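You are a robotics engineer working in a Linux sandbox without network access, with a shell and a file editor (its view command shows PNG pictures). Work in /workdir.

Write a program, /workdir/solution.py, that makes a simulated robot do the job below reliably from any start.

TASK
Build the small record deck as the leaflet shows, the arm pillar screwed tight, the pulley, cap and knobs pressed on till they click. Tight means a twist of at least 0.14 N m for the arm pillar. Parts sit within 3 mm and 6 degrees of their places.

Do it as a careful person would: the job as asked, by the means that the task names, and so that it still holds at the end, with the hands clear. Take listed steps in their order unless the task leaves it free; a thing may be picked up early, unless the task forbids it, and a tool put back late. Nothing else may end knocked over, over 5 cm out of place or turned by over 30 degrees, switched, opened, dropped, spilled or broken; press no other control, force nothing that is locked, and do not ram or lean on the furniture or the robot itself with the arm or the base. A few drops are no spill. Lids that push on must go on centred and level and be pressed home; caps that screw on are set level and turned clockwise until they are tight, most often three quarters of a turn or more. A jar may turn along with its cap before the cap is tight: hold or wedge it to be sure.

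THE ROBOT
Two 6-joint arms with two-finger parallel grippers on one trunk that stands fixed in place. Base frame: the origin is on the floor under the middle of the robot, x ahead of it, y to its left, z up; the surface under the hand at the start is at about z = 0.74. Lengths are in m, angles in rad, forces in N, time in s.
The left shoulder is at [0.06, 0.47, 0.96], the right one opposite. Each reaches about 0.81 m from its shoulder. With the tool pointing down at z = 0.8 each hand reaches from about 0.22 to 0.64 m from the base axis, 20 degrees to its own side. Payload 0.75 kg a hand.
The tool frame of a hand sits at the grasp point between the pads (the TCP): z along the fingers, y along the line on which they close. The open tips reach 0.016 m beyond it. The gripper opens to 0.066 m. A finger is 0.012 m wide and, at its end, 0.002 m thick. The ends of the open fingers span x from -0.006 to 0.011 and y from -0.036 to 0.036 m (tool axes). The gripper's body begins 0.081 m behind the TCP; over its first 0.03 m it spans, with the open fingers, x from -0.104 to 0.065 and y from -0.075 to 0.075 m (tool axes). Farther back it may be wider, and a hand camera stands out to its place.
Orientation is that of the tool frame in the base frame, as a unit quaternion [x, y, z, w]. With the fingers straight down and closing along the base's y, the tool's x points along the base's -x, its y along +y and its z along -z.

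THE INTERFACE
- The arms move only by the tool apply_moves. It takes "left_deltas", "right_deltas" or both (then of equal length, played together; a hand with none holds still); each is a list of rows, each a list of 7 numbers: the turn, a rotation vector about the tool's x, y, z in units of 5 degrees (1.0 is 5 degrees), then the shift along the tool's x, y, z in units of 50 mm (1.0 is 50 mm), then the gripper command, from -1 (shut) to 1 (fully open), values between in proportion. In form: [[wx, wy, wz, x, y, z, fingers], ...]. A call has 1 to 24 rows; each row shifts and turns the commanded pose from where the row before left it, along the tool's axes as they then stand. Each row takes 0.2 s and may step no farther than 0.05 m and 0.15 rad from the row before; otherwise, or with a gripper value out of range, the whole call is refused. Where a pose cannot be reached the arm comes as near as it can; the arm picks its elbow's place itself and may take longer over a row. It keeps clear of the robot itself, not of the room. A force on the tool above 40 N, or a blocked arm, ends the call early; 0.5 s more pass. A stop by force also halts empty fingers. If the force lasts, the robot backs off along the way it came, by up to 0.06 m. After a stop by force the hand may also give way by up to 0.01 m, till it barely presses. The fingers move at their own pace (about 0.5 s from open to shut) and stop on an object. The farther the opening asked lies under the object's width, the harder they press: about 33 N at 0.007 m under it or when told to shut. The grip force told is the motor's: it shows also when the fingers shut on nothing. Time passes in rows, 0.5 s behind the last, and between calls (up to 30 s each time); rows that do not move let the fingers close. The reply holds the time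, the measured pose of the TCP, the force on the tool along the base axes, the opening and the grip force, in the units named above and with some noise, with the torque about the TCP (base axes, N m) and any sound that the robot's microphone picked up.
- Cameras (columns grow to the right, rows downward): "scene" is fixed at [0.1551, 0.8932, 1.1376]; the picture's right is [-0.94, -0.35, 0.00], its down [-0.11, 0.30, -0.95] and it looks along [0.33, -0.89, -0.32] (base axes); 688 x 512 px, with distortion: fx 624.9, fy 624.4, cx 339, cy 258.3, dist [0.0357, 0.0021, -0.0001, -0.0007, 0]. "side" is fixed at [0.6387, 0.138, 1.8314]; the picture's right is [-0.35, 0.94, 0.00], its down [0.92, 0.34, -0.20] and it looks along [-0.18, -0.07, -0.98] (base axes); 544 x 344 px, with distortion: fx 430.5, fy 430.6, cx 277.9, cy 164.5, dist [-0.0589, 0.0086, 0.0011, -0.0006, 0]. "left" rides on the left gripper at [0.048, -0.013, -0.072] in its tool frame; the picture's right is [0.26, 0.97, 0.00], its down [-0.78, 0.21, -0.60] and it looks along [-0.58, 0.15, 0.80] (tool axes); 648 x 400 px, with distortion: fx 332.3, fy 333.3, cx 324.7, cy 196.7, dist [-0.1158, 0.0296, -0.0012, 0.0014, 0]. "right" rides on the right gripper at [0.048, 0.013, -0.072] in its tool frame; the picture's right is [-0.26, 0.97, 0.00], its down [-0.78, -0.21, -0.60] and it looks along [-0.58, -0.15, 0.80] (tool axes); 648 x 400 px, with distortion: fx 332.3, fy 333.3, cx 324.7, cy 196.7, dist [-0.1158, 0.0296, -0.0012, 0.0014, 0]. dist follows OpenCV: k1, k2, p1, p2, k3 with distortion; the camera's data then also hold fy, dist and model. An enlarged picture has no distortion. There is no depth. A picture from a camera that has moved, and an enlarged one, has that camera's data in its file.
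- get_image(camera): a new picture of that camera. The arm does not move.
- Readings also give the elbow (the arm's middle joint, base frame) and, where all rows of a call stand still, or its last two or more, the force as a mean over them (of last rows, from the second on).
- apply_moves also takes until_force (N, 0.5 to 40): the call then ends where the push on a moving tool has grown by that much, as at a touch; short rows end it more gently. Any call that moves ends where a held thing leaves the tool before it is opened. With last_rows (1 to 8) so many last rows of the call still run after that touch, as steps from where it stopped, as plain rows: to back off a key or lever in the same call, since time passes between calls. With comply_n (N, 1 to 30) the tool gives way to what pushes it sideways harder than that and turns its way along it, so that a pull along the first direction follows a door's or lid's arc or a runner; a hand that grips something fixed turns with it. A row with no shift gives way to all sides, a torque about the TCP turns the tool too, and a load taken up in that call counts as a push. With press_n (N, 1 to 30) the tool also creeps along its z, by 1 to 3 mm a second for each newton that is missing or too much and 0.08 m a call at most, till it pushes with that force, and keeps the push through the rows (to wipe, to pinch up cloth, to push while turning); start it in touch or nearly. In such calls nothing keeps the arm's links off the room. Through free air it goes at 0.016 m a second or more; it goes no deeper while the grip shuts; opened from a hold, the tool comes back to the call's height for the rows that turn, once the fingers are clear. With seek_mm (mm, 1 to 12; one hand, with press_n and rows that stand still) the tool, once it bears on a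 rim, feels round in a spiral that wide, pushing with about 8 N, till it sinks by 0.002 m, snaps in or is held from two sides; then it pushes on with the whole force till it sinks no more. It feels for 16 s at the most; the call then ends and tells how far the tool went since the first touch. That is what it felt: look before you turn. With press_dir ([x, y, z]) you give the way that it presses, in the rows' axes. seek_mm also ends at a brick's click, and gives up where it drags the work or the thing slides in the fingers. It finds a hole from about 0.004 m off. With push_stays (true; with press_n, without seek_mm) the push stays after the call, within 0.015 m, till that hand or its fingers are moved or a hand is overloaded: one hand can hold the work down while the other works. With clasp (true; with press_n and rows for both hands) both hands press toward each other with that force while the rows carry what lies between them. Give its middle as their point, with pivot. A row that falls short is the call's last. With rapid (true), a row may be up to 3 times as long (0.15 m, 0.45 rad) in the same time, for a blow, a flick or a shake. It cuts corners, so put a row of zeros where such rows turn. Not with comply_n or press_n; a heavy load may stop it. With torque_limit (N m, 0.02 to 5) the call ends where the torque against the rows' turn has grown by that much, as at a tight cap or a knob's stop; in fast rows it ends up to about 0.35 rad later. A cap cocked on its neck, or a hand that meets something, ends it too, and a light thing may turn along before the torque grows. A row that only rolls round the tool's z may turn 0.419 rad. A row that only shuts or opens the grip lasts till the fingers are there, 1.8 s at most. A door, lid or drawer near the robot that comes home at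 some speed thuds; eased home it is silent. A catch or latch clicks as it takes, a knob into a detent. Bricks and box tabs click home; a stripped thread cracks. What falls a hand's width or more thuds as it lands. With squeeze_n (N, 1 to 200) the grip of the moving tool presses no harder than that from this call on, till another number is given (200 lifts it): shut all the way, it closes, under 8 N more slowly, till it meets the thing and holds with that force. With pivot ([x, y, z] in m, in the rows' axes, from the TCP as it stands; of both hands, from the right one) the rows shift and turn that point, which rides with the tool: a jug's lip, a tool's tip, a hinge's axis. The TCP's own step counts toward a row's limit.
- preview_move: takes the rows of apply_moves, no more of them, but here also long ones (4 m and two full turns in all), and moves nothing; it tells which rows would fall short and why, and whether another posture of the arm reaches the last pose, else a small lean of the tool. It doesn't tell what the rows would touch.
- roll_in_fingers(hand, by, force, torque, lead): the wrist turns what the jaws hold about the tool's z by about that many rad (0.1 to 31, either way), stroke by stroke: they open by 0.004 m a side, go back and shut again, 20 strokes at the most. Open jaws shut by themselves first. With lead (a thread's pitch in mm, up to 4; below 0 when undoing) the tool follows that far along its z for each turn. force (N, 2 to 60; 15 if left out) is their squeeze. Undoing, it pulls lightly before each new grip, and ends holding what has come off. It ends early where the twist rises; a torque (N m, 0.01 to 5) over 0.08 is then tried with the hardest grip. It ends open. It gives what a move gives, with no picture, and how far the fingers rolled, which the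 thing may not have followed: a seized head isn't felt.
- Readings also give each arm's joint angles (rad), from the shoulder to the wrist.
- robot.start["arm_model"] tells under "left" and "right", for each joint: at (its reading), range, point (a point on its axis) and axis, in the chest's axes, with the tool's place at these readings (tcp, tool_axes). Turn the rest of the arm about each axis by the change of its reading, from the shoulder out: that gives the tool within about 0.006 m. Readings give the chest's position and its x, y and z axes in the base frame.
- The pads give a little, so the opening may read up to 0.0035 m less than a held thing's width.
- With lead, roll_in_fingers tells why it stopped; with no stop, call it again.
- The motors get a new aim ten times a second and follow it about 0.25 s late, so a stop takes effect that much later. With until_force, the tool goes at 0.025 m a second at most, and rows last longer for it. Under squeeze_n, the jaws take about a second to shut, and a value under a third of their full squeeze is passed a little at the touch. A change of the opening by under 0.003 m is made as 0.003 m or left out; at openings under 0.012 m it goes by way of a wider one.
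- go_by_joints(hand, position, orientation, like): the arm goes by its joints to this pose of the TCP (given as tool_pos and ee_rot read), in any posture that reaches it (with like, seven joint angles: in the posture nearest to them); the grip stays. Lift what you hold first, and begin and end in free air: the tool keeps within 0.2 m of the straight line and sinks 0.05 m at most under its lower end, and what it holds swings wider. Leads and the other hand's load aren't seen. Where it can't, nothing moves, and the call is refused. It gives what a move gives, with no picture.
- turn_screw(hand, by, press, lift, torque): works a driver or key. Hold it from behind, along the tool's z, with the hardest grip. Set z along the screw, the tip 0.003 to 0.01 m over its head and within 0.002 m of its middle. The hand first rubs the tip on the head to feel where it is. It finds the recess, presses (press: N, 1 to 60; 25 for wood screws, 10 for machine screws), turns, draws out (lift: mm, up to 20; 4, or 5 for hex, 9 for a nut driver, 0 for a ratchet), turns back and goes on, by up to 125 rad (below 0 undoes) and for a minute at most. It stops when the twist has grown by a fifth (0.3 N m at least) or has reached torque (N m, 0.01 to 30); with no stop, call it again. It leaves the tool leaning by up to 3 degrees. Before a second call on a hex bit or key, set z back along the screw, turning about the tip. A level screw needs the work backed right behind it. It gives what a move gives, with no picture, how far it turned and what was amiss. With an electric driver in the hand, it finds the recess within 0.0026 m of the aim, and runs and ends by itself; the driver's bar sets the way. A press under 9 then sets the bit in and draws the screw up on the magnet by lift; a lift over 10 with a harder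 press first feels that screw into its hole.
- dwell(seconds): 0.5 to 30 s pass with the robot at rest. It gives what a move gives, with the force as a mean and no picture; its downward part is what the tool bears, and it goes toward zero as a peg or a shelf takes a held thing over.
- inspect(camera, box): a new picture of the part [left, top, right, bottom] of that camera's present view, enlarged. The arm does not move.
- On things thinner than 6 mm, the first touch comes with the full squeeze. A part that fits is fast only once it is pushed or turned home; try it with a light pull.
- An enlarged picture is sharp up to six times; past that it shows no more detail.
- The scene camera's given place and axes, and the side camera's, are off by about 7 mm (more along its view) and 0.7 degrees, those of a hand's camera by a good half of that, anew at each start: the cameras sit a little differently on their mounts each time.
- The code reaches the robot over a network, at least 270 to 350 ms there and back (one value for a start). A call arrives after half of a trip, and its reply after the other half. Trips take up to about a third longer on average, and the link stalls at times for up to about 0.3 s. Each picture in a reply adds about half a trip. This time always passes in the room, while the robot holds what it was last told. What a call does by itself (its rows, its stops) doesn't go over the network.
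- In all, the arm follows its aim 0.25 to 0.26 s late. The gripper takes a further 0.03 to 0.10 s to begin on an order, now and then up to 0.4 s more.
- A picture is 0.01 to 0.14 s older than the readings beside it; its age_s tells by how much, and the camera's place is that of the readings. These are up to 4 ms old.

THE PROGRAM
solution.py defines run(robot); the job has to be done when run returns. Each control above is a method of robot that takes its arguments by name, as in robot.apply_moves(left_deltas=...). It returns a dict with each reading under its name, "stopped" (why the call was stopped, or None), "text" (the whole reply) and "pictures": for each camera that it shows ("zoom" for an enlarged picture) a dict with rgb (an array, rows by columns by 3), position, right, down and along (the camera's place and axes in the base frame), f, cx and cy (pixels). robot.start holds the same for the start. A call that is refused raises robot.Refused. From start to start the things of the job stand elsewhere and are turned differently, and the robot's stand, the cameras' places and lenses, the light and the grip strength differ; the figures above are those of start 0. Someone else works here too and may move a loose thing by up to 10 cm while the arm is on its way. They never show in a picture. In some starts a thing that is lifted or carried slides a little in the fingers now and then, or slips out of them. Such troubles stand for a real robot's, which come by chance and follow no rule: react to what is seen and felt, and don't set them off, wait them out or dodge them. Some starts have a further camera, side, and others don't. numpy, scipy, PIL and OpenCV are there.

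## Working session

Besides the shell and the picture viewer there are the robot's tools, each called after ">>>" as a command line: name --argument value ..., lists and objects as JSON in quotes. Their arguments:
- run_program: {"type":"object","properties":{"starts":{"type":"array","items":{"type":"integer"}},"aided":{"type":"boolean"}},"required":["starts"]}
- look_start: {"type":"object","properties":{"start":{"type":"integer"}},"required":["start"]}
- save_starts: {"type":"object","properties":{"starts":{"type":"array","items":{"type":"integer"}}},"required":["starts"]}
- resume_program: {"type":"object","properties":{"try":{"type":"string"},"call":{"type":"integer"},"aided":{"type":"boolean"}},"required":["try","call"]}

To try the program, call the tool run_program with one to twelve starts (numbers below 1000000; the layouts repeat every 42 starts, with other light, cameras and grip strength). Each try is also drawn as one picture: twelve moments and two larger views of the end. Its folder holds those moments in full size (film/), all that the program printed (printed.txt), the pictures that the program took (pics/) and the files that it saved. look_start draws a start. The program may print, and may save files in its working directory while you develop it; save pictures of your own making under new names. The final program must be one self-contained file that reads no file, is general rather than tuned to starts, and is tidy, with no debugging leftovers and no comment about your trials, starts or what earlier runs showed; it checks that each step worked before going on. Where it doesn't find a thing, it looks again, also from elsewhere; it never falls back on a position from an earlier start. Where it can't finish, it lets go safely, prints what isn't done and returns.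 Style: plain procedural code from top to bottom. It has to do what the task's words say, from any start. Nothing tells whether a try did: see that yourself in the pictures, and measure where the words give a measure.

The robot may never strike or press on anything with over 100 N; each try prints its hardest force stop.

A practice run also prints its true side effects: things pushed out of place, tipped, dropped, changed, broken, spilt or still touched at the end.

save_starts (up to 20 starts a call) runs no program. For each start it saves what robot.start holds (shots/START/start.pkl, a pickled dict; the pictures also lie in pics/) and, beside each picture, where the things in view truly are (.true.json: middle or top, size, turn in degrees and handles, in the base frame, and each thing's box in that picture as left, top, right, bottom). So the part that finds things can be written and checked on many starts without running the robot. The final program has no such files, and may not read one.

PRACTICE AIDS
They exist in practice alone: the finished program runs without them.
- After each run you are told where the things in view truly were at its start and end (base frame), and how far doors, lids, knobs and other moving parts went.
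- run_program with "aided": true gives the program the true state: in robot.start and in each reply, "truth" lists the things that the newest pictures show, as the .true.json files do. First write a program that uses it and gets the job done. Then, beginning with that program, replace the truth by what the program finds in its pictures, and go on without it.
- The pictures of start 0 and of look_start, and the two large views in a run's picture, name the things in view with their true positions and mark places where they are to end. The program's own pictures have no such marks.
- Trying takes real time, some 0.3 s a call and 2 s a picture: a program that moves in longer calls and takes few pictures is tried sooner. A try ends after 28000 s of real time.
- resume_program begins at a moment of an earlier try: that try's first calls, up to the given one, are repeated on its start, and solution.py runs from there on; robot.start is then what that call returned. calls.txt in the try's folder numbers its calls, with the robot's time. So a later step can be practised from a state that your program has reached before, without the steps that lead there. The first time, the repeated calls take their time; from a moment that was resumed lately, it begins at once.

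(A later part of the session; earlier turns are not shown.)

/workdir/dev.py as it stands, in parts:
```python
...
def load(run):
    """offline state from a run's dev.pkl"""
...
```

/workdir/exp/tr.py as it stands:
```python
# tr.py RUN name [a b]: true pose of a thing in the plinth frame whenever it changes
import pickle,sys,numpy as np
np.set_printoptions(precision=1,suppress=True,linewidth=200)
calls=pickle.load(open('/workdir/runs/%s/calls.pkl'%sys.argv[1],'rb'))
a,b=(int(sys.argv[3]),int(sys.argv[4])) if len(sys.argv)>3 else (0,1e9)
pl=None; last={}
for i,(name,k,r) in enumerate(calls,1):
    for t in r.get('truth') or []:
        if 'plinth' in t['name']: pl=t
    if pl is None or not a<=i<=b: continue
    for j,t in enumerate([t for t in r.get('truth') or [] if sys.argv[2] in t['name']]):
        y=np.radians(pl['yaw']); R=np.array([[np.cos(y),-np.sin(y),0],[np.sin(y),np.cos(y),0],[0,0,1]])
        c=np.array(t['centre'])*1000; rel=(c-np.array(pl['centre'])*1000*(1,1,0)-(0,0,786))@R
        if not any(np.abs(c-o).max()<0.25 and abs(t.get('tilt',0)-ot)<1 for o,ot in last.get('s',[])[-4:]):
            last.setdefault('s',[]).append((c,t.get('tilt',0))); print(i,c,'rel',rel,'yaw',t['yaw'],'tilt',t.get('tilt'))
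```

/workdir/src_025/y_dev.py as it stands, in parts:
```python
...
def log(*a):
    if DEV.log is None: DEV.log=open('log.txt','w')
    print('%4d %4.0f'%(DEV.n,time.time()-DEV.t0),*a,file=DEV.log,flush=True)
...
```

```bash
cd /workdir && sed -n 345,402p runs/026_start12/log.txt | sed -E 's/ +/ /g; s/np.float64//g' | cut -c1-170; python3 exp/tr.py 026_start12 cap 540 700
```

```text
 568 1756 #336 slide cap [ 7.98 7.61 -1.24 0.29 0. -5.7 -9.2 1.3 ]
 569 1759 #337 slide cap [ 5.61 7.65 -1.3 -1.04 0. -6.7 -11.9 1.4 ]
 570 1763 #338 slide cap [ 3.61 7.29 -1.12 -1.63 0. 2.1 2.1 7.6 ]
 571 1767 #339 slide cap [ 1.61 5.59 -0.71 -2.69 0. 0.2 -1.6 7.2 ]
 572 1771 #340 slide cap [-0.39 5.5 -0.82 -2.91 0. -0.2 -3.7 8.4 ]
 573 1813 ! apply_moves stopped in row 4 (right hand): it sank and bears again, or is held from two sides; the commanded pose is now the measured one the right tool went 
 573 1813 #341 seek cap (array([ 1.6 , -2.03, -5. , 0. ]), array([-0.8, -1.2, -1.1]), 'stopped in row 4 (right hand): it sank and bears again, or is held from two sides; 
 580 1831 #342 plinth plinth merit 0.00 edge 0.85 n 205 moved [ 0.05 -0.43 -0.05 -0.09 0.07 -0. ] 
 580 1831 #343 measure arm merit 0.61 edge 0.73 n 187 moved [ 0.09 -0.41 0.04 0.03 0.11 -0.37] 
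 581 1832 #344 measure cap merit 0.17 edge 0.18 n 176 moved [ 0.26 0.31 -2.58 -0.19 0.14 0. ] 
 583 1836 #345 plinth plinth merit 0.00 edge 0.86 n 264 moved [ 0.03 0.02 -0.17 0.02 0.06 0.06] 
 583 1836 #346 measure arm merit 0.60 edge 0.71 n 169 moved [ 0.15 -0.49 0.05 0.01 0.09 -0.51] 
 584 1837 #347 measure cap merit 0.18 edge 0.23 n 189 moved [-1.24 4.65 -6.52 -2.18 -1.85 -0.45] 
 586 1842 #348 plinth plinth merit 0.00 edge 0.89 n 304 moved [-0.28 0.31 -0.19 -0.02 0.06 0.1 ] 
 586 1842 #349 measure arm merit 0.57 edge 0.69 n 197 moved [ 0.35 -0.27 -0.08 0.03 0.15 -0.42] 
 587 1843 #350 measure cap merit 0.31 edge 0.26 n 245 moved [ 2.94 1.14 2.23 -5.97 4.43 -0.28] 
 587 1843 #351 seated cap [-0.08 -3.14 18.24]
 587 1843 #352 error cap [2.18 3.94 7.43]
 589 1846 #353 plinth plinth merit 0.00 edge 0.84 n 197 moved [-0.06 -0.26 0.27 -0.08 -0.02 0.01] 
 589 1847 #354 measure arm merit 0.59 edge 0.73 n 177 moved [ 0.49 -0.2 -0.03 0.04 0.16 -0.47] 
 590 1848 #355 measure cap merit 0.18 edge 0.14 n 184 moved [ 1.12 0.52 -1.56 0.24 -0.24 0. ] 
 592 1852 #356 plinth plinth merit 0.00 edge 0.82 n 170 moved [ 0.06 -0.12 -0.16 -0.05 0.06 0.02] 
 592 1852 #357 measure arm merit 0.59 edge 0.71 n 173 moved [ 0.17 -0.4 -0. -0. 0.11 -0.56] 
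 593 1854 #358 measure cap merit 0.14 edge 0.25 n 184 moved [ -1.63 4.08 -10.69 -1.57 -1.24 -0.14] 
 595 1858 #359 plinth plinth merit 0.00 edge 0.88 n 210 moved [-0.11 0.05 0.13 -0.04 0.01 0.03] 
 595 1859 #360 measure arm merit 0.51 edge 0.64 n 217 moved [ 0.26 -0.33 -0.02 0.01 0.03 -0.27] 
 596 1860 #361 measure cap merit 0.36 edge 0.35 n 242 moved [ 1.94 0.65 1.46 -3.25 4.92 -0.19] 
 596 1860 #362 seated cap [-0.15 -2.04 17.47]
 596 1860 #363 error cap [1.43 2.75 5.89]
 596 1861 #364 plan cap ('left', 6, (0.01), (0.03))
 598 1866 #365 measure cap merit 0.29 edge 0.31 n 226 moved [-5.75 1.36 -0.48 -0.01 0.61 -0.03] 
 599 1867 #366 close plinth [-0.73 0.62 0.04 4.72]
 600 1868 #367 close plinth [ 0.07 -0.31 0.01 2.48]
 601 1870 #368 close plinth [ 0.06 0.19 -0.02 2.44]
 602 1871 #369 close plinth [ 0.27 -0.32 -0.01 0.33]
 603 1875 #370 closed cap [19.4 -0.39 -0.17 0.03]
 606 1883 #371 measure cap merit 0.14 edge 0.21 n 238 moved [ 0.04 -0.27 -1.16 0.85 -0.32 -0.07] 
 606 1883 #372 measure cap merit 0.17 edge 0.32 n 245 moved [ 2.62 -1.63 3.85 1.44 15.3 0.01] 
 606 1883 #373 SETBACK plinth pivot cap: it is not seen between the fingers
 610 1902 #374 plinth plinth merit 0.00 edge 0.86 n 246 moved [-0.43 -0.14 0.05 0. 0.01 0.09] 
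 612 1908 #375 plinth plinth merit 0.00 edge 0.74 n 172 moved [ 0.08 -0.53 0.36 0.04 -0.06 0.06] 
 616 1924 #376 measure cap merit 0.19 edge 0.19 n 239 moved [ 0.06 -0.18 -0.75 0.75 0.25 -0.04] 
 616 1924 #377 measure cap merit 0.21 edge 0.27 n 232 moved [ 1.84 -0.71 -0.85 1.46 -4.67 0.02] 
 616 1924 #378 SETBACK plinth pivot cap: it is not seen between the fingers
 620 1943 #379 plinth plinth merit 0.00 edge 0.86 n 249 moved [ 0.06 0.37 0.01 0.02 0.02 -0.03] 
 622 1948 #380 plinth plinth merit 0.00 edge 0.71 n 175 moved [ 0.24 -0.22 0.09 0. -0.03 0.03] 
 626 1965 #381 measure cap merit 0.20 edge 0.25 n 239 moved [ 0.17 -0.47 -0.41 0.46 -0.44 -0.05] 
 626 1966 #382 measure cap merit 0.17 edge 0.29 n 192 moved [ -5.52 -0.6 -2.1 0.14 -15.61 0.56] 
 626 1966 #383 SETBACK plinth pivot cap: it is not seen between the fingers
 630 1984 #384 plinth plinth merit 0.00 edge 0.86 n 246 moved [-0.24 0.29 0.11 0.01 -0.01 -0. ] 
 632 1990 #385 plinth plinth merit 0.00 edge 0.71 n 179 moved [-0.11 -0.49 0.01 -0.02 0.01 0.08] 
 642 2033 #386 plinth plinth merit 0.00 edge 0.85 n 249 moved [ 0.18 0.27 0.22 0.05 -0.03 -0.02] 
 644 2036 #387 plinth plinth merit 0.00 edge 0.65 n 143 moved [ 0.05 0.25 0.37 0.07 -0.04 0. ] 
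 646 2038 #388 plinth plinth merit 0.00 edge 0.72 n 171 moved [-0.02 0.23 0.18 0.05 -0.02 0.02] 
 648 2041 #389 plinth plinth merit 0.00 edge 0.75 n 231 moved [ 0.14 0. 0.16 0.03 -0.05 -0. ] 
 652 2054 #390 examine cap merit 0.75 edge 0.77 n 380 at [350.97 -8.62 759.27] axis [-0.01 -0.01 1. ] 
 652 2055 #391 plan cap ('left', 1, (0.17), (0.17))
 656 2065 #392 measure cap merit 0.71 edge 0.88 n 232 moved [ 0.33 0.19 -0.9 -0.48 0.37 -0. ] 
540 [ 382. -176.  757.] rel [-178.2  180.9  -29. ] yaw -76.0 tilt 0
556 [ 383. -175.  757.] rel [-177.6  179.6  -29. ] yaw -76.0 tilt 0
557 [ 383. -175.  768.] rel [-177.6  179.6  -18. ] yaw -76.0 tilt 0
558 [ 383. -175.  783.] rel [-177.6  179.6   -3. ] yaw -76.0 tilt 0
560 [395. 119. 908.] rel [ 90.5  58.4 122. ] yaw 20.0 tilt 3
561 [392. 134. 858.] rel [105.5  55.5  72. ] yaw 27.0 tilt 0
562 [392. 134. 857.] rel [105.5  55.5  71. ] yaw 27.0 tilt 1
564 [390. 132. 847.] rel [104.4  58.1  61. ] yaw 27.0 tilt 1
565 [390. 132. 846.] rel [104.4  58.1  60. ] yaw 27.0 tilt 1
566 [393. 134. 846.] rel [105.1  54.6  60. ] yaw 27.0 tilt 1
567 [393. 134. 844.] rel [105.1  54.6  58. ] yaw 27.0 tilt 1
568 [394. 133. 841.] rel [103.8  54.   55. ] yaw 27.0 tilt 1
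569 [394. 135. 841.] rel [105.7  53.3  55. ] yaw 27.0 tilt 1
570 [394. 135. 841.] rel [105.7  53.3  55. ] yaw 28.0 tilt 4
571 [393. 136. 840.] rel [107.   53.9  54. ] yaw 29.0 tilt 11
572 [393. 136. 840.] rel [107.   53.9  54. ] yaw 29.0 tilt 12
573 [393. 136. 837.] rel [106.6  52.9  51. ] yaw 29.0 tilt 32
574 [393. 137. 840.] rel [107.5  52.6  54. ] yaw 29.0 tilt 32
575 [394. 137. 837.] rel [107.1  51.6  51. ] yaw 31.0 tilt 38
604 [394. 135. 848.] rel [105.3  52.4  62. ] yaw 31.0 tilt 32
605 [394. 135. 857.] rel [105.3  52.4  71. ] yaw 31.0 tilt 32
607 [ 370.  435. 1131.] rel [392.4 -37.8 345. ] yaw 52.0 tilt 31
608 [ 335.  469. 1154.] rel [437.1 -18.  368. ] yaw 56.0 tilt 32
609 [ 334.  470. 1153.] rel [438.4 -17.5 367. ] yaw 57.0 tilt 32
611 [ 333.  470. 1153.] rel [438.7 -16.6 367. ] yaw 57.0 tilt 31
614 [395. 136. 854.] rel [105.8  51.1  68. ] yaw 54.0 tilt 25
615 [395. 136. 850.] rel [105.8  51.1  64. ] yaw 54.0 tilt 24
617 [ 384.  424. 1121.] rel [377.  -46.6 335. ] yaw 56.0 tilt 29
618 [ 337.  471. 1153.] rel [438.2 -20.6 367. ] yaw 58.0 tilt 30
619 [ 336.  471. 1153.] rel [438.5 -19.7 367. ] yaw 58.0 tilt 29
621 [ 335.  471. 1153.] rel [438.9 -18.8 367. ] yaw 58.0 tilt 29
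624 [395. 136. 855.] rel [105.8  51.1  69. ] yaw 55.0 tilt 23
625 [395. 135. 852.] rel [104.9  51.4  66. ] yaw 55.0 tilt 23
627 [ 384.  424. 1122.] rel [377.  -46.6 336. ] yaw 57.0 tilt 28
628 [ 336.  470. 1154.] rel [437.6 -19.3 368. ] yaw 59.0 tilt 28
629 [ 335.  471. 1153.] rel [438.9 -18.8 367. ] yaw 59.0 tilt 28
633 [ 334.  471. 1153.] rel [439.3 -17.9 367. ] yaw 60.0 tilt 27
634 [440. 103. 921.] rel [ 58.4  21.7 135. ] yaw 15.0 tilt 28
635 [349.  -5. 767.] rel [ -7.7 146.5 -19. ] yaw 1.0 tilt 27
637 [345. -11. 757.] rel [-11.7 152.5 -29. ] yaw 14.0 tilt 0
662 [347. -11. 768.] rel [-12.5 150.6 -18. ] yaw 14.0 tilt 0
663 [346. -11. 782.] rel [-12.1 151.6  -4. ] yaw 14.0 tilt 0
664 [346. -11. 783.] rel [-12.1 151.6  -3. ] yaw 14.0 tilt 0
665 [392. 134. 859.] rel [105.1  54.6  73. ] yaw 57.0 tilt 1
666 [392. 135. 859.] rel [106.   54.2  73. ] yaw 57.0 tilt 1
667 [392. 135. 858.] rel [106.   54.2  72. ] yaw 57.0 tilt 1
668 [391. 134. 850.] rel [105.5  55.5  64. ] yaw 57.0 tilt 0
669 [391. 134. 849.] rel [105.5  55.5  63. ] yaw 57.0 tilt 0
670 [391. 133. 845.] rel [104.6  55.9  59. ] yaw 57.0 tilt 0
671 [391. 133. 843.] rel [104.6  55.9  57. ] yaw 57.0 tilt 0
672 [391. 134. 842.] rel [105.5  55.5  56. ] yaw 57.0 tilt 0
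673 [391. 133. 839.] rel [104.6  55.9  53. ] yaw 57.0 tilt 0
674 [391. 134. 838.] rel [105.5  55.5  52. ] yaw 57.0 tilt 0
675 [392. 133. 834.] rel [104.2  55.   48. ] yaw 57.0 tilt 0
677 [392. 133. 835.] rel [104.2  55.   49. ] yaw 57.0 tilt 0
689 [392. 133. 833.] rel [104.2  55.   47. ] yaw 56.0 tilt 0
```

```bash
cd /workdir && sed -n '215,303p' runs/026_start3/log.txt | grep -v "close plinth" | sed -E 's/ +/ /g; s/np.float64//g' | cut -c1-170; echo; sed -n '205,460p' runs/026_start7/log.txt | grep "turn\|stroke\|error\|SETB\|seek\|plinth plinth" | sed -E 's/ +/ /g; s/np.float64//g' | cut -c1-150
```

```text
 335 966 #208 slide pillar [ -3. 4.71 -1.73 -0.4 -0. -15.3 -11. 13.4 ]
 341 984 #209 plinth plinth merit 0.00 edge 0.70 n 119 moved [-0.08 0.22 0.09 0.04 -0.01 0.08] 
 342 985 #210 measure pillar merit 0.60 edge 0.73 n 268 moved [0.15 0.53 4.92 0.02 0.02 0. ] 
 342 985 #211 seated pillar [104.47 55.15 5.12]
 342 985 #212 error pillar [4.92 0.55 0.03]
 342 986 #213 stroke pillar ('right', (180.0), 0.0)
 345 992 #214 measure pillar merit 0.62 edge 0.68 n 293 moved [ 0.36 -0.64 0.36 0.18 0.04 0. ] 
 349 999 #218 closed pillar [25. -0.68 0.11 1.17]
 353 1026 #219 turn pillar ([0.05, 0.04, 0.07, 0.03], [([0.521, -0.145, 0.815], 83.0)])
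 359 1041 #220 measure pillar merit 0.62 edge 0.69 n 297 moved [-1.31 -0.76 1.56 0.19 0. -0. ] 
 364 1049 #225 closed pillar [25. -1.47 -0.09 1. ]
 368 1075 #226 turn pillar ([0.05, 0.04, 0.07, 0.0], [([0.52, -0.145, 0.814], -96.0)])
 374 1089 #227 measure pillar merit 0.63 edge 0.70 n 297 moved [-0.9 -1.01 0.2 0.2 0.04 -0. ] 
 380 1096 #233 closed pillar [25. -0.94 -0.44 -0.7 ]
 384 1114 #234 turn pillar ([0.05, 0.04, 0.05, 0.04], [([0.518, -0.146, 0.814], 86.0)])
 390 1126 #235 measure pillar merit 0.62 edge 0.70 n 295 moved [-1. -0.68 0.38 0.19 0.04 -0. ] 
 396 1133 #241 closed pillar [25. -1.27 0.67 1.45]
 400 1156 #242 turn pillar ([0.08, 0.04, 0.05, 0.01], [([0.518, -0.146, 0.813], -92.0)])
 406 1170 #243 measure pillar merit 0.63 edge 0.72 n 296 moved [-0.34 -0.96 0.01 0.19 0.07 -0. ] 
 409 1176 #246 closed pillar [25. 0.25 0.57 1.69]
 413 1205 #247 turn pillar ([0.04, 0.09, 0.0, -0.01], [([0.518, -0.146, 0.813], 89.0)])
 419 1220 #248 measure pillar merit 0.62 edge 0.70 n 290 moved [-0.83 -1.03 0.43 0.23 0.02 -0. ] 
 424 1228 #253 closed pillar [24.5 0.02 -0.85 -0.69]
 428 1260 #254 turn pillar ([0.06, 0.07, 0.05, 0.07], [([0.518, -0.146, 0.812], -87.0)])
 434 1277 #255 measure pillar merit 0.65 edge 0.72 n 291 moved [-0.44 -0.85 0.83 0.19 0.05 -0. ] 
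 438 1286 #259 closed pillar [24.6 0.05 0.87 1.17]
 442 1321 #260 turn pillar ([0.01, 0.05, 0.06, -0.01], [([0.518, -0.146, 0.811], 95.0)])
 448 1340 #261 measure pillar merit 0.63 edge 0.71 n 296 moved [-0.7 -0.82 0.57 0.16 0.06 -0. ] 
 452 1348 #265 closed pillar [24.7 -1.06 0.83 1.7 ]
 456 1386 #266 turn pillar ([0.05, 0.02, 0.07, 0.17], [([0.518, -0.147, 0.811], -83.0)])
 462 1405 #267 measure pillar merit 0.63 edge 0.72 n 295 moved [-0.67 -0.95 0.95 0.16 0.03 -0. ] 
 467 1415 #272 closed pillar [24.7 -1.3 -0.28 1. ]
 471 1450 ! apply_moves stopped in row 6 (right hand): the held thing left the tool; the commanded pose is now the measured one stopped in row 6 (right hand): the held th
 471 1450 #273 SETBACK plinth arm pillar: the arm was stopped
 476 1461 #274 plinth plinth merit 0.00 edge 0.30 n 255 moved [ 3.4 0.22 0.14 -0. -0.07 0.8 ] 
 478 1465 #275 plinth plinth merit 0.00 edge 0.72 n 298 moved [9.08 4.1 0.1 0.01 0.06 3.75] 
 480 1470 #276 plinth plinth merit 0.00 edge 0.76 n 197 moved [-0.29 -0.1 -0. 0.01 0.03 -0.05] 
 482 1474 #277 plinth plinth merit 0.00 edge 0.81 n 113 moved [-0.75 0.13 -0.22 -0. 0.08 0.05] 
 483 1475 #278 measure pillar merit 0.61 edge 0.82 n 264 moved [-0.06 0.49 0.12 0.08 -0.12 -0.01] 
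 483 1475 #279 seated pillar [104.51 54.97 0.32]
 483 1475 #280 error pillar [0.12 0.48 0.15]
 483 1476 #281 stroke pillar ('right', (180.0), 0.0)
 486 1483 #282 measure pillar merit 0.64 edge 0.72 n 289 moved [-0.01 -0.77 -0.02 0.15 0.21 0. ] 
 493 1494 #289 closed pillar [24.8 -0.8 -0.4 -0.78]
 494 1501 #290 turn pillar ([0.31], [([0.535, -0.137, 0.811], -95.0)])
 500 1520 #291 plinth plinth merit 0.00 edge 0.86 n 71 moved [-0.39 -0.13 -0. 0. 0. 0.13] 
 501 1522 #292 measure pillar merit 0.56 edge 0.82 n 259 moved [ 0.26 0.39 0.17 -0.04 -0.15 -0.01] 
 501 1522 #293 seated pillar [104.63 55.29 0.37]
 501 1522 #294 error pillar [0.17 0.46 0.15]
 502 1523 CHECKPOINT 6arm 502

 329 999 #202 seek pillar (array([ 4.21, -1.13, 0.64, 0. ]), array([-8.2, 6.2, 6.2]), 'stopped in row 4 (left hand): it sank and bears again, or is he
 335 1013 #203 plinth plinth merit 0.00 edge 0.81 n 106 moved [ 0.56 0.59 -0.22 0.1 -0.04 -0. ] 
 336 1015 #206 error pillar [4.69 0.2 0.14]
 336 1015 #207 stroke pillar ('left', (40.0), 41.99998362271082)
 342 1031 #212 turn pillar ([0.06], [([0.598, 0.005, 0.815], 180.0)])
 353 1058 #219 turn pillar ([0.04], [([0.598, 0.005, 0.815], 138.0)])
 365 1085 #227 turn pillar ([0.06], [([0.597, 0.006, 0.815], 99.0)])
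 375 1106 #233 turn pillar ([0.05], [([0.597, 0.007, 0.815], 58.0)])
 386 1128 #240 turn pillar ([0.07], [([0.596, 0.009, 0.815], 17.0)])
 397 1152 #247 turn pillar ([0.04], [([0.596, 0.01, 0.815], -24.0)])
 407 1174 #253 turn pillar ([0.09], [([0.595, 0.011, 0.815], -63.0)])
 416 1201 #258 turn pillar ([0.05], [([0.595, 0.012, 0.814], -104.0)])
 426 1229 #264 turn pillar ([0.08], [([0.594, 0.013, 0.814], -142.0)])
 437 1260 #271 turn pillar ([0.06], [([0.594, 0.015, 0.814], 178.0)])
 447 1291 #277 turn pillar ([0.1], [([0.593, 0.016, 0.814], 137.0)])
 458 1324 #284 turn pillar ([0.05], [([0.594, 0.015, 0.814], 96.0)])
 470 1358 #292 turn pillar ([0.08], [([0.594, 0.015, 0.814], 56.0)])
 480 1391 #298 turn pillar ([0.07], [([0.594, 0.017, 0.814], 16.0)])
 489 1423 #303 turn pillar ([0.09], [([0.593, 0.019, 0.814], -24.0)])
 500 1456 #310 turn pillar ([0.03], [([0.592, 0.02, 0.813], -65.0)])
 511 1489 #317 turn pillar ([0.05], [([0.593, 0.019, 0.813], -106.0)])
 522 1524 #324 turn pillar ([0.08], [([0.593, 0.02, 0.813], -141.0)])
 533 1556 #331 turn pillar ([0.1], [([0.593, 0.019, 0.813], 178.0)])
 543 1589 #337 turn pillar ([0.08], [([0.593, 0.02, 0.813], 136.0)])
 553 1618 #343 turn pillar ([0.03], [([0.593, 0.02, 0.813], 96.0)])
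 563 1647 #349 turn pillar ([0.04], [([0.593, 0.02, 0.813], 55.0)])
 573 1677 #355 turn pillar ([0.09], [([0.593, 0.02, 0.812], 15.0)])
 584 1708 #362 turn pillar ([0.05], [([0.593, 0.02, 0.812], -25.0)])
 596 1741 #370 turn pillar ([0.07], [([0.593, 0.02, 0.812], -67.0)])
 606 1773 #376 turn pillar ([0.04], [([0.593, 0.02, 0.812], -107.0)])
 616 1804 #382 turn pillar ([0.05], [([0.594, 0.021, 0.812], -147.0)])
 627 1834 #389 turn pillar ([0.08], [([0.593, 0.022, 0.812], 173.0)])
 636 1862 #394 turn pillar ([0.04], [([0.594, 0.022, 0.812], 133.0)])
 647 1893 #401 turn pillar ([0.06], [([0.594, 0.022, 0.811], 92.0)])
 657 1920 #407 turn pillar ([0.03], [([0.594, 0.022, 0.811], 51.0)])
 667 1948 #413 turn pillar ([0.11], [([0.594, 0.022, 0.811], 11.0)])
 677 1977 #419 turn pillar ([0.05], [([0.594, 0.022, 0.811], -29.0)])
 689 2008 #427 turn pillar ([0.06], [([0.594, 0.022, 0.811], -70.0)])
 699 2039 #433 turn pillar ([0.07], [([0.594, 0.022, 0.811], -110.0)])
 710 2072 #440 turn pillar ([0.29], [([0.594, 0.022, 0.811], -138.0)])
 715 2086 #441 plinth plinth merit 0.00 edge 0.17 n 111 moved [ 0.55 1.38 0.02 -0. 0. 0.9 ] 
 715 2086 #442 SETBACK plinth arm pillar: the plinth is not where it was
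 718 2095 #443 plinth plinth merit 0.00 edge 0.31 n 165 moved [-1.54 5.94 -0.03 0.03 0.02 1.7 ] 
 720 2098 #444 plinth plinth merit 0.00 edge 0.61 n 160 moved [ 0.29 9.64 -0.25 -0.03 0.03 4.29] 
 722 2102 #445 plinth plinth merit 0.00 edge 0.81 n 245 moved [-0.47 0.28 -0.08 -0.01 -0.01 0.25] 
 725 2109 #446 plinth plinth merit 0.00 edge 0.74 n 129 moved [-0.38 0.22 -0.09 -0.02 0.03 0.06] 
 726 2110 #449 error pillar [-0.4 0.37 0.16]
```

```bash
cd /workdir && python3 - <<'E'
import pickle,numpy as np
np.set_printoptions(precision=2,suppress=True,linewidth=200)
calls=pickle.load(open('runs/026_start3/calls.pkl','rb'))
for i,(name,k,r) in enumerate(calls,1):
    if 451<=i<=458 or 465<=i<=476 or 492<=i<=496:
        tr=[(t['centre'],t['yaw']) for n in ('pillar','plinth') for t in r.get('truth') or [] if n in t['name']]
        if 'right_tool_pos' in r:
            print(i,len(k.get('right_deltas',[])),np.array(r['right_tool_pos'])*1000,np.array(r['right_ft_force']),np.array(r['right_moment']),r['right_finger_gap'],np.array(r['right_joint angles'])[[4,5,6]],tr, r['stopped'])
E
```

```text
451 2 [ 515.3 -148.8  808.3] [1.5 1.2 1.7] [-0.08  0.17 -0.03] 0.0377 [ 0.02  1.29 -2.86] [([0.518, -0.146, 0.811], 95.0), ([0.464, -0.041, 0.776], -91.0)] None
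452 2 [ 515.7 -149.7  807.5] [-3.2 -3.7  3.6] [ 0.08 -0.08 -0.04] 0.0247 [ 0.02  1.3  -2.86] [([0.518, -0.146, 0.811], 96.0), ([0.464, -0.041, 0.776], -91.0)] None
453 6 [ 515.8 -147.6  807.7] [-4.8 -3.3  1.9] [-0.11  0.04  0.05] 0.0247 [ 0.03  1.31 -2.09] [([0.518, -0.146, 0.811], 52.0), ([0.464, -0.041, 0.776], -91.0)] None
454 6 [ 517.3 -146.6  807.4] [-2.3  0.  -0.1] [-0.07  0.12  0.02] 0.0247 [ 0.03  1.3  -1.3 ] [([0.518, -0.146, 0.811], 7.0), ([0.464, -0.041, 0.776], -91.0)] None
455 6 [ 519.2 -146.4  807.5] [11.8  9.3 -5.3] [-0.12  0.04  0.07] 0.0247 [ 0.04  1.28 -0.52] [([0.518, -0.146, 0.811], -38.0), ([0.464, -0.041, 0.776], -91.0)] None
456 6 [ 520.  -148.3  807.2] [ 3.9  4.4 -7.3] [ 0.02 -0.24  0.17] 0.0247 [0.04 1.28 0.25] [([0.518, -0.147, 0.811], -83.0), ([0.464, -0.041, 0.776], -91.0)] None
457 3 [ 520.  -148.3  807.2] [-1.   0.  -3.2] [-0.09 -0.14  0.  ] 0.0247 [0.04 1.27 0.26] [([0.518, -0.147, 0.811], -83.0), ([0.464, -0.041, 0.776], -91.0)] None
458 2 [ 519.6 -148.3  808.4] [-6.2 -4.3 -1.4] [ 0.06 -0.19  0.02] 0.0377 [0.04 1.28 0.25] [([0.518, -0.147, 0.811], -83.0), ([0.464, -0.041, 0.776], -91.0)] None
465 2 [ 515.3 -149.1  808.5] [2.7 1.6 1.6] [-0.05  0.15  0.01] 0.0377 [ 0.02  1.28 -2.86] [([0.518, -0.147, 0.811], -83.0), ([0.464, -0.041, 0.776], -91.0)] None
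466 2 [ 515.8 -149.8  807.1] [0.4 0.  2.5] [-0.07  0.18 -0.03] 0.0377 [ 0.02  1.28 -2.86] [([0.518, -0.147, 0.811], -83.0), ([0.464, -0.041, 0.776], -91.0)] None
467 2 [ 516.  -149.7  806.8] [3.  1.8 8.5] [-0.08  0.17 -0.05] 0.0247 [ 0.02  1.28 -2.86] [([0.518, -0.147, 0.811], -83.0), ([0.464, -0.041, 0.776], -91.0)] None
468 6 [ 516.6 -148.4  806.3] [-8.  -6.3  0.8] [ 0.21 -0.14  0.25] 0.0248 [ 0.01  1.28 -2.09] [([0.518, -0.147, 0.811], -99.0), ([0.464, -0.041, 0.776], -91.0)] None
469 6 [ 518.6 -151.2  805.5] [-8.3 -7.3  1.7] [ 0.04 -0.09  0.11] 0.0246 [ 0.01  1.31 -1.3 ] [([0.518, -0.147, 0.811], -99.0), ([0.464, -0.041, 0.776], -91.0)] None
470 6 [ 517.5 -156.7  804.6] [-16.9 -15.1   8. ] [ 0.   -0.04  0.17] 0.0203 [ 0.02  1.33 -0.52] [([0.522, -0.144, 0.811], -98.0), ([0.466, -0.039, 0.776], -90.0)] None
471 6 [ 515.9 -150.   805.7] [-2.3  0.4  0.9] [ 0.04 -0.17  0.04] 0.0 [0.03 1.31 0.26] [([0.535, -0.137, 0.811], -95.0), ([0.474, -0.036, 0.776], -86.0)] stopped in row 6 (right hand): the held thing left the tool; the commanded pose is now the measured one
472 3 [ 515.3 -150.2  805.2] [ 9.3  6.8 -2.2] [-0.06  0.11  0.02] 0.0 [0.03 1.31 0.26] [([0.535, -0.137, 0.811], -95.0), ([0.474, -0.036, 0.776], -86.0)] None
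473 2 [ 515.4 -150.2  805.4] [ 4.2  2.8 -2.4] [-0.05  0.05  0.01] 0.038 [0.03 1.31 0.26] [([0.535, -0.137, 0.811], -95.0), ([0.474, -0.036, 0.776], -86.0)] None
474 9 [ 518.6 -148.5  850.3] [ 5.2  3.1 -1.8] [ 0.06  0.   -0.01] 0.038 [0.03 1.4  0.26] [([0.535, -0.137, 0.811], -95.0), ([0.474, -0.036, 0.776], -86.0)] None
475 10 [387.3 -64.1 955.1] [6.7 6.6 0.6] [ 0.15 -0.09  0.03] 0.066 [0.01 1.47 0.8 ] [([0.535, -0.137, 0.811], -95.0), ([0.474, -0.036, 0.776], -86.0)] None
492 2 [ 533.2 -140.6  805.5] [5.1 3.6 0.5] [-0.06  0.1   0.  ] 0.038 [ 0.03  1.43 -2.87] [([0.535, -0.137, 0.811], -95.0), ([0.474, -0.036, 0.776], -86.0)] None
493 2 [ 532.8 -140.4  805. ] [7.3 5.6 3.8] [ 0.01  0.22 -0.01] 0.0248 [ 0.03  1.43 -2.87] [([0.535, -0.137, 0.811], -95.0), ([0.474, -0.036, 0.776], -86.0)] None
494 6 [ 533.5 -138.5  805.1] [-2.  -0.4 -5. ] [ 0.14 -0.15  0.31] 0.0245 [ 0.04  1.42 -2.11] [([0.535, -0.137, 0.811], -95.0), ([0.474, -0.036, 0.776], -86.0)] None
495 3 [ 533.5 -138.5  805.1] [0.6 0.1 0. ] [ 0.   -0.07  0.07] 0.0244 [ 0.04  1.42 -2.11] [([0.535, -0.137, 0.811], -95.0), ([0.474, -0.036, 0.776], -86.0)] None
496 2 [ 533.4 -138.5  805.2] [ 2.9  1.9 -0.6] [-0.06 -0.03  0.05] 0.0384 [ 0.04  1.42 -2.11] [([0.535, -0.137, 0.811], -95.0), ([0.474, -0.036, 0.776], -86.0)] None
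```

```bash
cd /workdir && for r in runs/022_* runs/025_* runs/026_*; do echo -n "$r: "; python3 - $r <<'E'
import pickle,sys,re,numpy as np,os
r=sys.argv[1]
L=[l for l in open(r+'/log.txt') if ' turn pillar' in l]
if not L or not os.path.exists(r+'/calls.pkl'): print(); sys.exit()
calls=pickle.load(open(r+'/calls.pkl','rb'))
n=int(L[-1].split()[0]); c=calls[n-1]; side='left' if 'left_deltas' in c[1] else 'right'
tw=[]
for l in L: 
    m=re.search(r'\(\[([^\]]*)\]',l)
    if m: tw.append(m.group(1).replace('np.float64',''))
st=[l.split('stroke pillar')[1].strip() for l in open(r+'/log.txt') if 'stroke pillar' in l]
print(len(L),'grip',c[2].get(side+'_grip_force'),st[0].replace('np.float64','')[:26],tw[-3:])
E
done; ls runs/026_start3; cat runs/026_start3/printed.txt | tail -5
```

```text
runs/022_start0: 9 grip 32.9 ('right', (180.0), 0.0) ['0.02, 0.02, 0.02, 0.06', '0.04, 0.03, 0.02, 0.25', '0.03, 0.02, 0.25, 0.39']
runs/022_start17: 9 grip 33.0 ('right', (180.0), 0.0) ['0.06, 0.03, 0.0, 0.03', '0.07, 0.06, 0.06, 0.05', '0.06, 0.05, 0.26, 0.26']
runs/022_start2: 9 grip 26.0 ('right', (180.0), 0.0) ['0.06, 0.03, 0.01, 0.03', '0.05, 0.05, -0.02, 0.19', '0.05, -0.02, 0.19, 0.29']
runs/022_start4: 10 grip 32.7 ('right', (149.99999999999 ['0.08, 0.01, 0.07, 0.07', '0.05, 0.04, 0.07, 0.06', '0.06, 0.07, 0.03, 0.3']
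runs/022_start8: 8 grip 27.2 ('right', (180.0), 0.0) ['0.0, 0.0, 0.08, 0.03', '0.04, 0.01, 0.0, 0.01', '0.05, 0.05, 0.04, 0.36']
runs/025_start1: 8 grip 32.9 ('left', (180.0), 0.0) ['0.02, 0.02, 0.02, 0.02', '0.04, 0.07, -0.03, 0.01', '0.03, 0.06, 0.06, 0.29']
runs/025_start10: 
runs/025_start11: 8 grip 32.6 ('right', (180.0), 0.0) ['0.07, 0.08, 0.05, 0.03', '0.04, 0.03, 0.01, 0.03', '0.07, 0.07, 0.05, 0.3']
runs/025_start12: 9 grip 32.6 ('left', (180.0), 0.0) ['0.04, 0.01, 0.04, 0.02', '0.06, 0.03, 0.02, 0.14', '0.02, 0.14, 0.23, 0.3']
runs/025_start5: 9 grip 33.0 ('right', (180.0), 0.0) ['0.06, 0.01, 0.05, 0.0', '0.02, 0.04, 0.06, 0.24', '0.04, 0.06, 0.24, 0.3']
runs/025_start6: 9 grip 32.7 ('right', (180.0), 0.0) ['0.07, 0.02, 0.06, 0.03', '0.05, 0.02, 0.02, 0.24', '0.02, 0.24, 0.12, 0.29']
runs/025_start7: 
runs/025_start9: 9 grip 31.0 ('right', (180.0), 0.0) ['-0.01, -0.02, 0.02, 0.07', '0.01, 0.05, 0.08, 0.18', '0.05, 0.08, 0.18, 0.26']
runs/026_start12: 9 grip 32.9 ('left', (180.0), 0.0) ['0.04, 0.02, 0.03, -0.01', '0.08, 0.02, 0.05, 0.21', '0.02, 0.05, 0.21, 0.37']
runs/026_start13: 25 grip 25.9 ('right', (59.999999999999 ['0.0, 0.08', '0.03, 0.15', '0.15, 0.36']
runs/026_start3: 9 grip 27.8 ('right', (180.0), 0.0) ['0.01, 0.05, 0.06, -0.01', '0.05, 0.02, 0.07, 0.17', '0.31']
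runs/026_start7: 36 grip 30.2 ('left', (40.0), 41.999983 ['0.06', '0.07', '0.29']
calls.pkl
calls.txt
ck_0pulley.pkl
ck_10weight.pkl
ck_11knob.pkl
ck_12knob.pkl
ck_1idler.pkl
ck_2spindle.pkl
ck_3platter.pkl
ck_4rest.pkl
ck_5pillar.pkl
ck_6arm.pkl
ck_7cap.pkl
ck_8headshell.pkl
ck_9counterweight.pkl
dev.pkl
film
film.png
log.txt
n
pics
printed.txt
solution.py
arm pillar: the arm was stopped
The record deck is built.
```

```bash
cd /workdir && sed -n '579,665p' runs/026_start13/log.txt | grep -v "close plinth\|plinth plinth" | sed -E 's/ +/ /g; s/np.float64//g' | cut -c1-150; python3 exp/tr.py 026_start13 "tone" 880 1060 | head -60
```

```text
 886 2737 ! apply_moves stopped in row 4 (right hand): it sank and bears again, or is held from two sides; the commanded pose is now the measured one 
 886 2737 #568 seek arm (array([18.76, -2.12, -6.24, -0. ]), array([-8.1, -4.4, -2.7]), 'stopped in row 4 (right hand): it sank and bears again, or is
 888 2743 #569 SETBACK plinth tone arm: it did not go on
 898 2787 #572 measure arm merit 0.14 edge 0.25 n 244 moved [ -0.16 -0.63 -0.44 -0.54 -0.02 -12.63] 
 898 2787 #573 measure arm merit 0.24 edge 0.27 n 243 moved [ -1.96 -3.95 0.15 -13.22 4.85 -10.92] 
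 898 2787 #574 SETBACK plinth tone arm: it is not seen between the fingers
 908 2832 #577 measure arm merit 0.14 edge 0.26 n 245 moved [ -0.15 -0.58 -0.64 -0.36 0.07 -12.5 ] 
 908 2833 #578 measure arm merit 0.25 edge 0.29 n 239 moved [ -1.57 -2.6 -1.45 -7.66 3.74 -10.61] 
 908 2833 #579 SETBACK plinth tone arm: it is not seen between the fingers
 935 2924 #587 examine arm merit 0.40 edge 0.58 n 625 at [ 577.11 -253.57 772.13] axis [-0.64 -0.18 0.74] 
 935 2924 #588 plan arm ('right', 31, (0.33), (0.59))
 937 2928 #589 measure arm merit 0.38 edge 0.51 n 195 moved [-0.21 -0.32 -0.63 -0.54 0.17 -0.43] 
 942 2935 #594 closed arm [15.6 -0.43 -0.89 1.12]
 945 2942 #595 measure arm merit 0.16 edge 0.19 n 201 moved [-0.34 1.32 0.24 9.33 1.83 -9.81] 
 945 2943 #596 measure arm merit 0.17 edge 0.20 n 193 moved [-0.22 1.83 0.41 13.17 -1.63 -5.39] 
 945 2943 #597 SETBACK plinth tone arm: it is not seen between the fingers
 955 2992 #600 measure arm merit 0.28 edge 0.25 n 230 moved [ 0.63 0.16 0.94 -0.25 0.05 -20.53] 
 955 2992 #601 measure arm merit 0.44 edge 0.52 n 220 moved [ -0.13 1.74 -5.59 11.56 -1.16 -22.6 ] 
 956 2997 #603 SETBACK plinth tone arm: a pose is out of the arm's reach
 965 3049 #606 measure arm merit 0.37 edge 0.43 n 218 moved [ 0.07 -0.11 0.33 0.58 0.24 0.03] 
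 965 3049 #607 measure arm merit 0.42 edge 0.49 n 232 moved [-0.05 1.01 4.72 7.3 3.93 -0.81] 
 967 3055 #608 down arm [-0.76 -0.52 -1.73 0.5 -0.1 3.8 ]
 974 3069 #609 examine arm merit 0.49 edge 0.66 n 461 at [ 499.76 -379.57 757.83] axis [ 0.03 -0.07 1. ] 
 974 3069 #610 plan arm ('right', 49, (0.16), (0.44))
 976 3073 #611 measure arm merit 0.33 edge 0.41 n 186 moved [ 0.18 -0.57 -0.21 0.25 0.54 -0.12] 
 983 3093 #619 SETBACK plinth tone arm: something is in the way
 987 3104 #620 examine arm merit 0.49 edge 0.65 n 528 at [ 487.79 -378.81 757.52] axis [ 0. -0.09 1. ] 
 987 3104 #621 plan arm ('right', 43, (0.15), (0.48))
 990 3109 #622 measure arm merit 0.37 edge 0.45 n 193 moved [-0.19 -0.01 -0.63 0.69 0.47 -0.19] 
 999 3137 #632 SETBACK plinth tone arm: something is in the way
1003 3148 #633 examine arm merit 0.51 edge 0.68 n 485 at [ 473.08 -377.91 757.17] axis [ 0.01 -0.09 1. ] 
1003 3148 #634 plan arm ('right', 43, (0.19), (0.51))
1005 3152 #635 measure arm merit 0.37 edge 0.46 n 200 moved [ 0.03 -0.22 -0.12 0.41 -0.53 -0.1 ] 
1010 3166 #640 closed arm [15.9 -0.62 0.91 0.9 ]
1013 3177 #641 measure arm merit 0.20 edge 0.21 n 178 moved [ 0.2 0.12 1.17 0.68 1.32 -14.35] 
1013 3177 #642 measure arm merit 0.40 edge 0.42 n 159 moved [ 0.08 0.66 0.8 -0.37 1.58 -22.95] 
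1015 3191 #643 measure arm merit 0.41 edge 0.47 n 159 moved [-0.15 -0.09 -0.66 -0.39 -0.1 0.39] 
1015 3191 #644 measure arm merit 0.41 edge 0.47 n 160 moved [-0.2 -0.13 -0.66 -0.42 -0.03 0.45] 
1017 3199 #645 down arm [ 2.07 -1. 1.04 -5.7 -1.6 7.2 ]
1025 3217 #646 examine arm merit 0.52 edge 0.67 n 462 at [ 504.04 -381.99 757.43] axis [ 0.04 -0.08 1. ] 
1025 3217 #647 plan arm ('right', 47, (0.15), (0.44))
1027 3221 #648 measure arm merit 0.37 edge 0.45 n 183 moved [-0.11 -0.22 -0.37 0.41 0.52 -0.23] 
1031 3229 #652 closed arm [15.9 0.53 0.19 1.54]
1034 3239 #653 measure arm merit 0.12 edge 0.16 n 168 moved [ 0.43 -0.3 -0.6 -0.14 0.5 -6.59] 
880 [585. -57. 846.] rel [105.2  19.5  60. ] yaw 1.0 tilt 1
881 [585. -58. 844.] rel [105.1  18.5  58. ] yaw 2.0 tilt 1
882 [585. -59. 841.] rel [105.1  17.5  55. ] yaw 1.0 tilt 1
883 [585. -59. 842.] rel [105.1  17.5  56. ] yaw 1.0 tilt 1
884 [584. -59. 844.] rel [104.1  17.6  58. ] yaw -1.0 tilt 5
885 [584. -58. 844.] rel [104.1  18.6  58. ] yaw -1.0 tilt 5
886 [582. -51. 857.] rel [102.5  25.7  71. ] yaw -9.0 tilt 31
887 [582. -50. 860.] rel [102.5  26.7  74. ] yaw -9.0 tilt 31
888 [582. -49. 879.] rel [102.6  27.7  93. ] yaw -8.0 tilt 30
889 [ 500. -358. 1162.] rel [   4.5 -276.6  376. ] yaw 59.0 tilt 80
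890 [ 339. -464. 1191.] rel [-161.8 -374.   405. ] yaw 89.0 tilt 89
891 [ 338. -465. 1190.] rel [-162.8 -375.   404. ] yaw 89.0 tilt 89
893 [ 337. -465. 1190.] rel [-163.8 -374.9  404. ] yaw 89.0 tilt 89
896 [ 599. -160.  989.] rel [113.8 -84.1 203. ] yaw 12.0 tilt 45
897 [580. -57. 868.] rel [100.2  19.8  82. ] yaw -10.0 tilt 34
899 [ 517. -343. 1146.] rel [  22.3 -262.5  360. ] yaw 54.0 tilt 76
900 [ 340. -461. 1183.] rel [-160.6 -371.1  397. ] yaw 89.0 tilt 88
901 [ 339. -461. 1182.] rel [-161.6 -371.   396. ] yaw 89.0 tilt 88
903 [ 339. -461. 1181.] rel [-161.6 -371.   395. ] yaw 89.0 tilt 88
906 [ 600. -154.  973.] rel [115.1 -78.1 187. ] yaw 10.0 tilt 44
907 [582. -61. 868.] rel [102.   15.7  82. ] yaw -10.0 tilt 34
909 [ 521. -347. 1147.] rel [  26.1 -266.7  361. ] yaw 55.0 tilt 76
910 [ 342. -462. 1187.] rel [-158.7 -372.2  401. ] yaw 89.0 tilt 88
911 [ 342. -462. 1186.] rel [-158.7 -372.2  400. ] yaw 89.0 tilt 88
912 [ 341. -462. 1186.] rel [-159.7 -372.2  400. ] yaw 89.0 tilt 88
913 [ 341. -463. 1186.] rel [-159.7 -373.2  400. ] yaw 89.0 tilt 88
915 [ 340. -463. 1185.] rel [-160.7 -373.1  399. ] yaw 89.0 tilt 88
916 [ 560. -292.  825.] rel [  67.9 -213.8   39. ] yaw 105.0 tilt 86
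918 [ 562. -291.  824.] rel [  70. -213.   38.] yaw 105.0 tilt 85
919 [ 562. -291.  825.] rel [  70. -213.   39.] yaw 105.0 tilt 85
920 [ 574. -253.  772.] rel [  83.9 -175.6  -14. ] yaw -164.0 tilt 51
942 [ 594. -257.  770.] rel [ 103.7 -180.7  -16. ] yaw 166.0 tilt 59
943 [ 593. -258.  779.] rel [ 102.6 -181.6   -7. ] yaw 166.0 tilt 60
944 [ 593. -257.  793.] rel [ 102.7 -180.6    7. ] yaw 165.0 tilt 59
946 [ 375. -471. 1167.] rel [-126.2 -382.9  381. ] yaw 175.0 tilt 86
947 [ 365. -473. 1171.] rel [-136.3 -384.4  385. ] yaw 175.0 tilt 87
948 [ 364. -473. 1170.] rel [-137.3 -384.3  384. ] yaw 175.0 tilt 87
950 [ 363. -473. 1170.] rel [-138.3 -384.3  384. ] yaw 175.0 tilt 87
953 [ 588. -160.  932.] rel [102.8 -83.5 146. ] yaw -152.0 tilt 108
954 [572. -64. 833.] rel [91.8 13.2 47. ] yaw -106.0 tilt 88
956 [573. -63. 834.] rel [92.9 14.2 48. ] yaw -106.0 tilt 88
957 [ 513. -365. 1119.] rel [  17.1 -284.3  333. ] yaw 179.0 tilt 114
958 [ 368. -471. 1169.] rel [-133.2 -382.6  383. ] yaw 176.0 tilt 88
959 [ 367. -472. 1168.] rel [-134.3 -383.5  382. ] yaw 176.0 tilt 88
961 [ 366. -472. 1167.] rel [-135.3 -383.4  381. ] yaw 176.0 tilt 88
964 [ 494. -378.  774.] rel [  -2.5 -296.3  -12. ] yaw -57.0 tilt 90
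966 [ 496. -378.  761.] rel [  -0.5 -296.4  -25. ] yaw -62.0 tilt 90
967 [ 496. -379.  759.] rel [  -0.6 -297.4  -27. ] yaw -64.0 tilt 90
969 [ 496. -378.  758.] rel [  -0.5 -296.4  -28. ] yaw -61.0 tilt 90
984 [ 484. -378.  758.] rel [  -0.4 -297.2  -28. ] yaw -62.0 tilt 90
997 [ 484. -377.  758.] rel [   0.7 -296.2  -28. ] yaw -62.0 tilt 90
1000 [ 469. -376.  758.] rel [   5. -297.  -28.] yaw -63.0 tilt 90
1010 [ 456. -380.  758.] rel [  -8. -301.  -28.] yaw -89.0 tilt 90
1011 [ 457. -379.  768.] rel [  -7. -300.  -18.] yaw -88.0 tilt 90
1012 [ 456. -379.  783.] rel [  -8. -300.   -3.] yaw -86.0 tilt 90
1014 [ 495. -378.  781.] rel [  31. -299.   -5.] yaw 35.0 tilt 89
1016 [ 499. -380.  764.] rel [  35. -301.  -22.] yaw 47.0 tilt 89
1017 [ 500. -380.  761.] rel [  36. -301.  -25.] yaw 48.0 tilt 89
1018 [ 500. -380.  761.] rel [  36. -301.  -25.] yaw 51.0 tilt 90
1019 [ 500. -381.  758.] rel [  36. -302.  -28.] yaw -60.0 tilt 90
```

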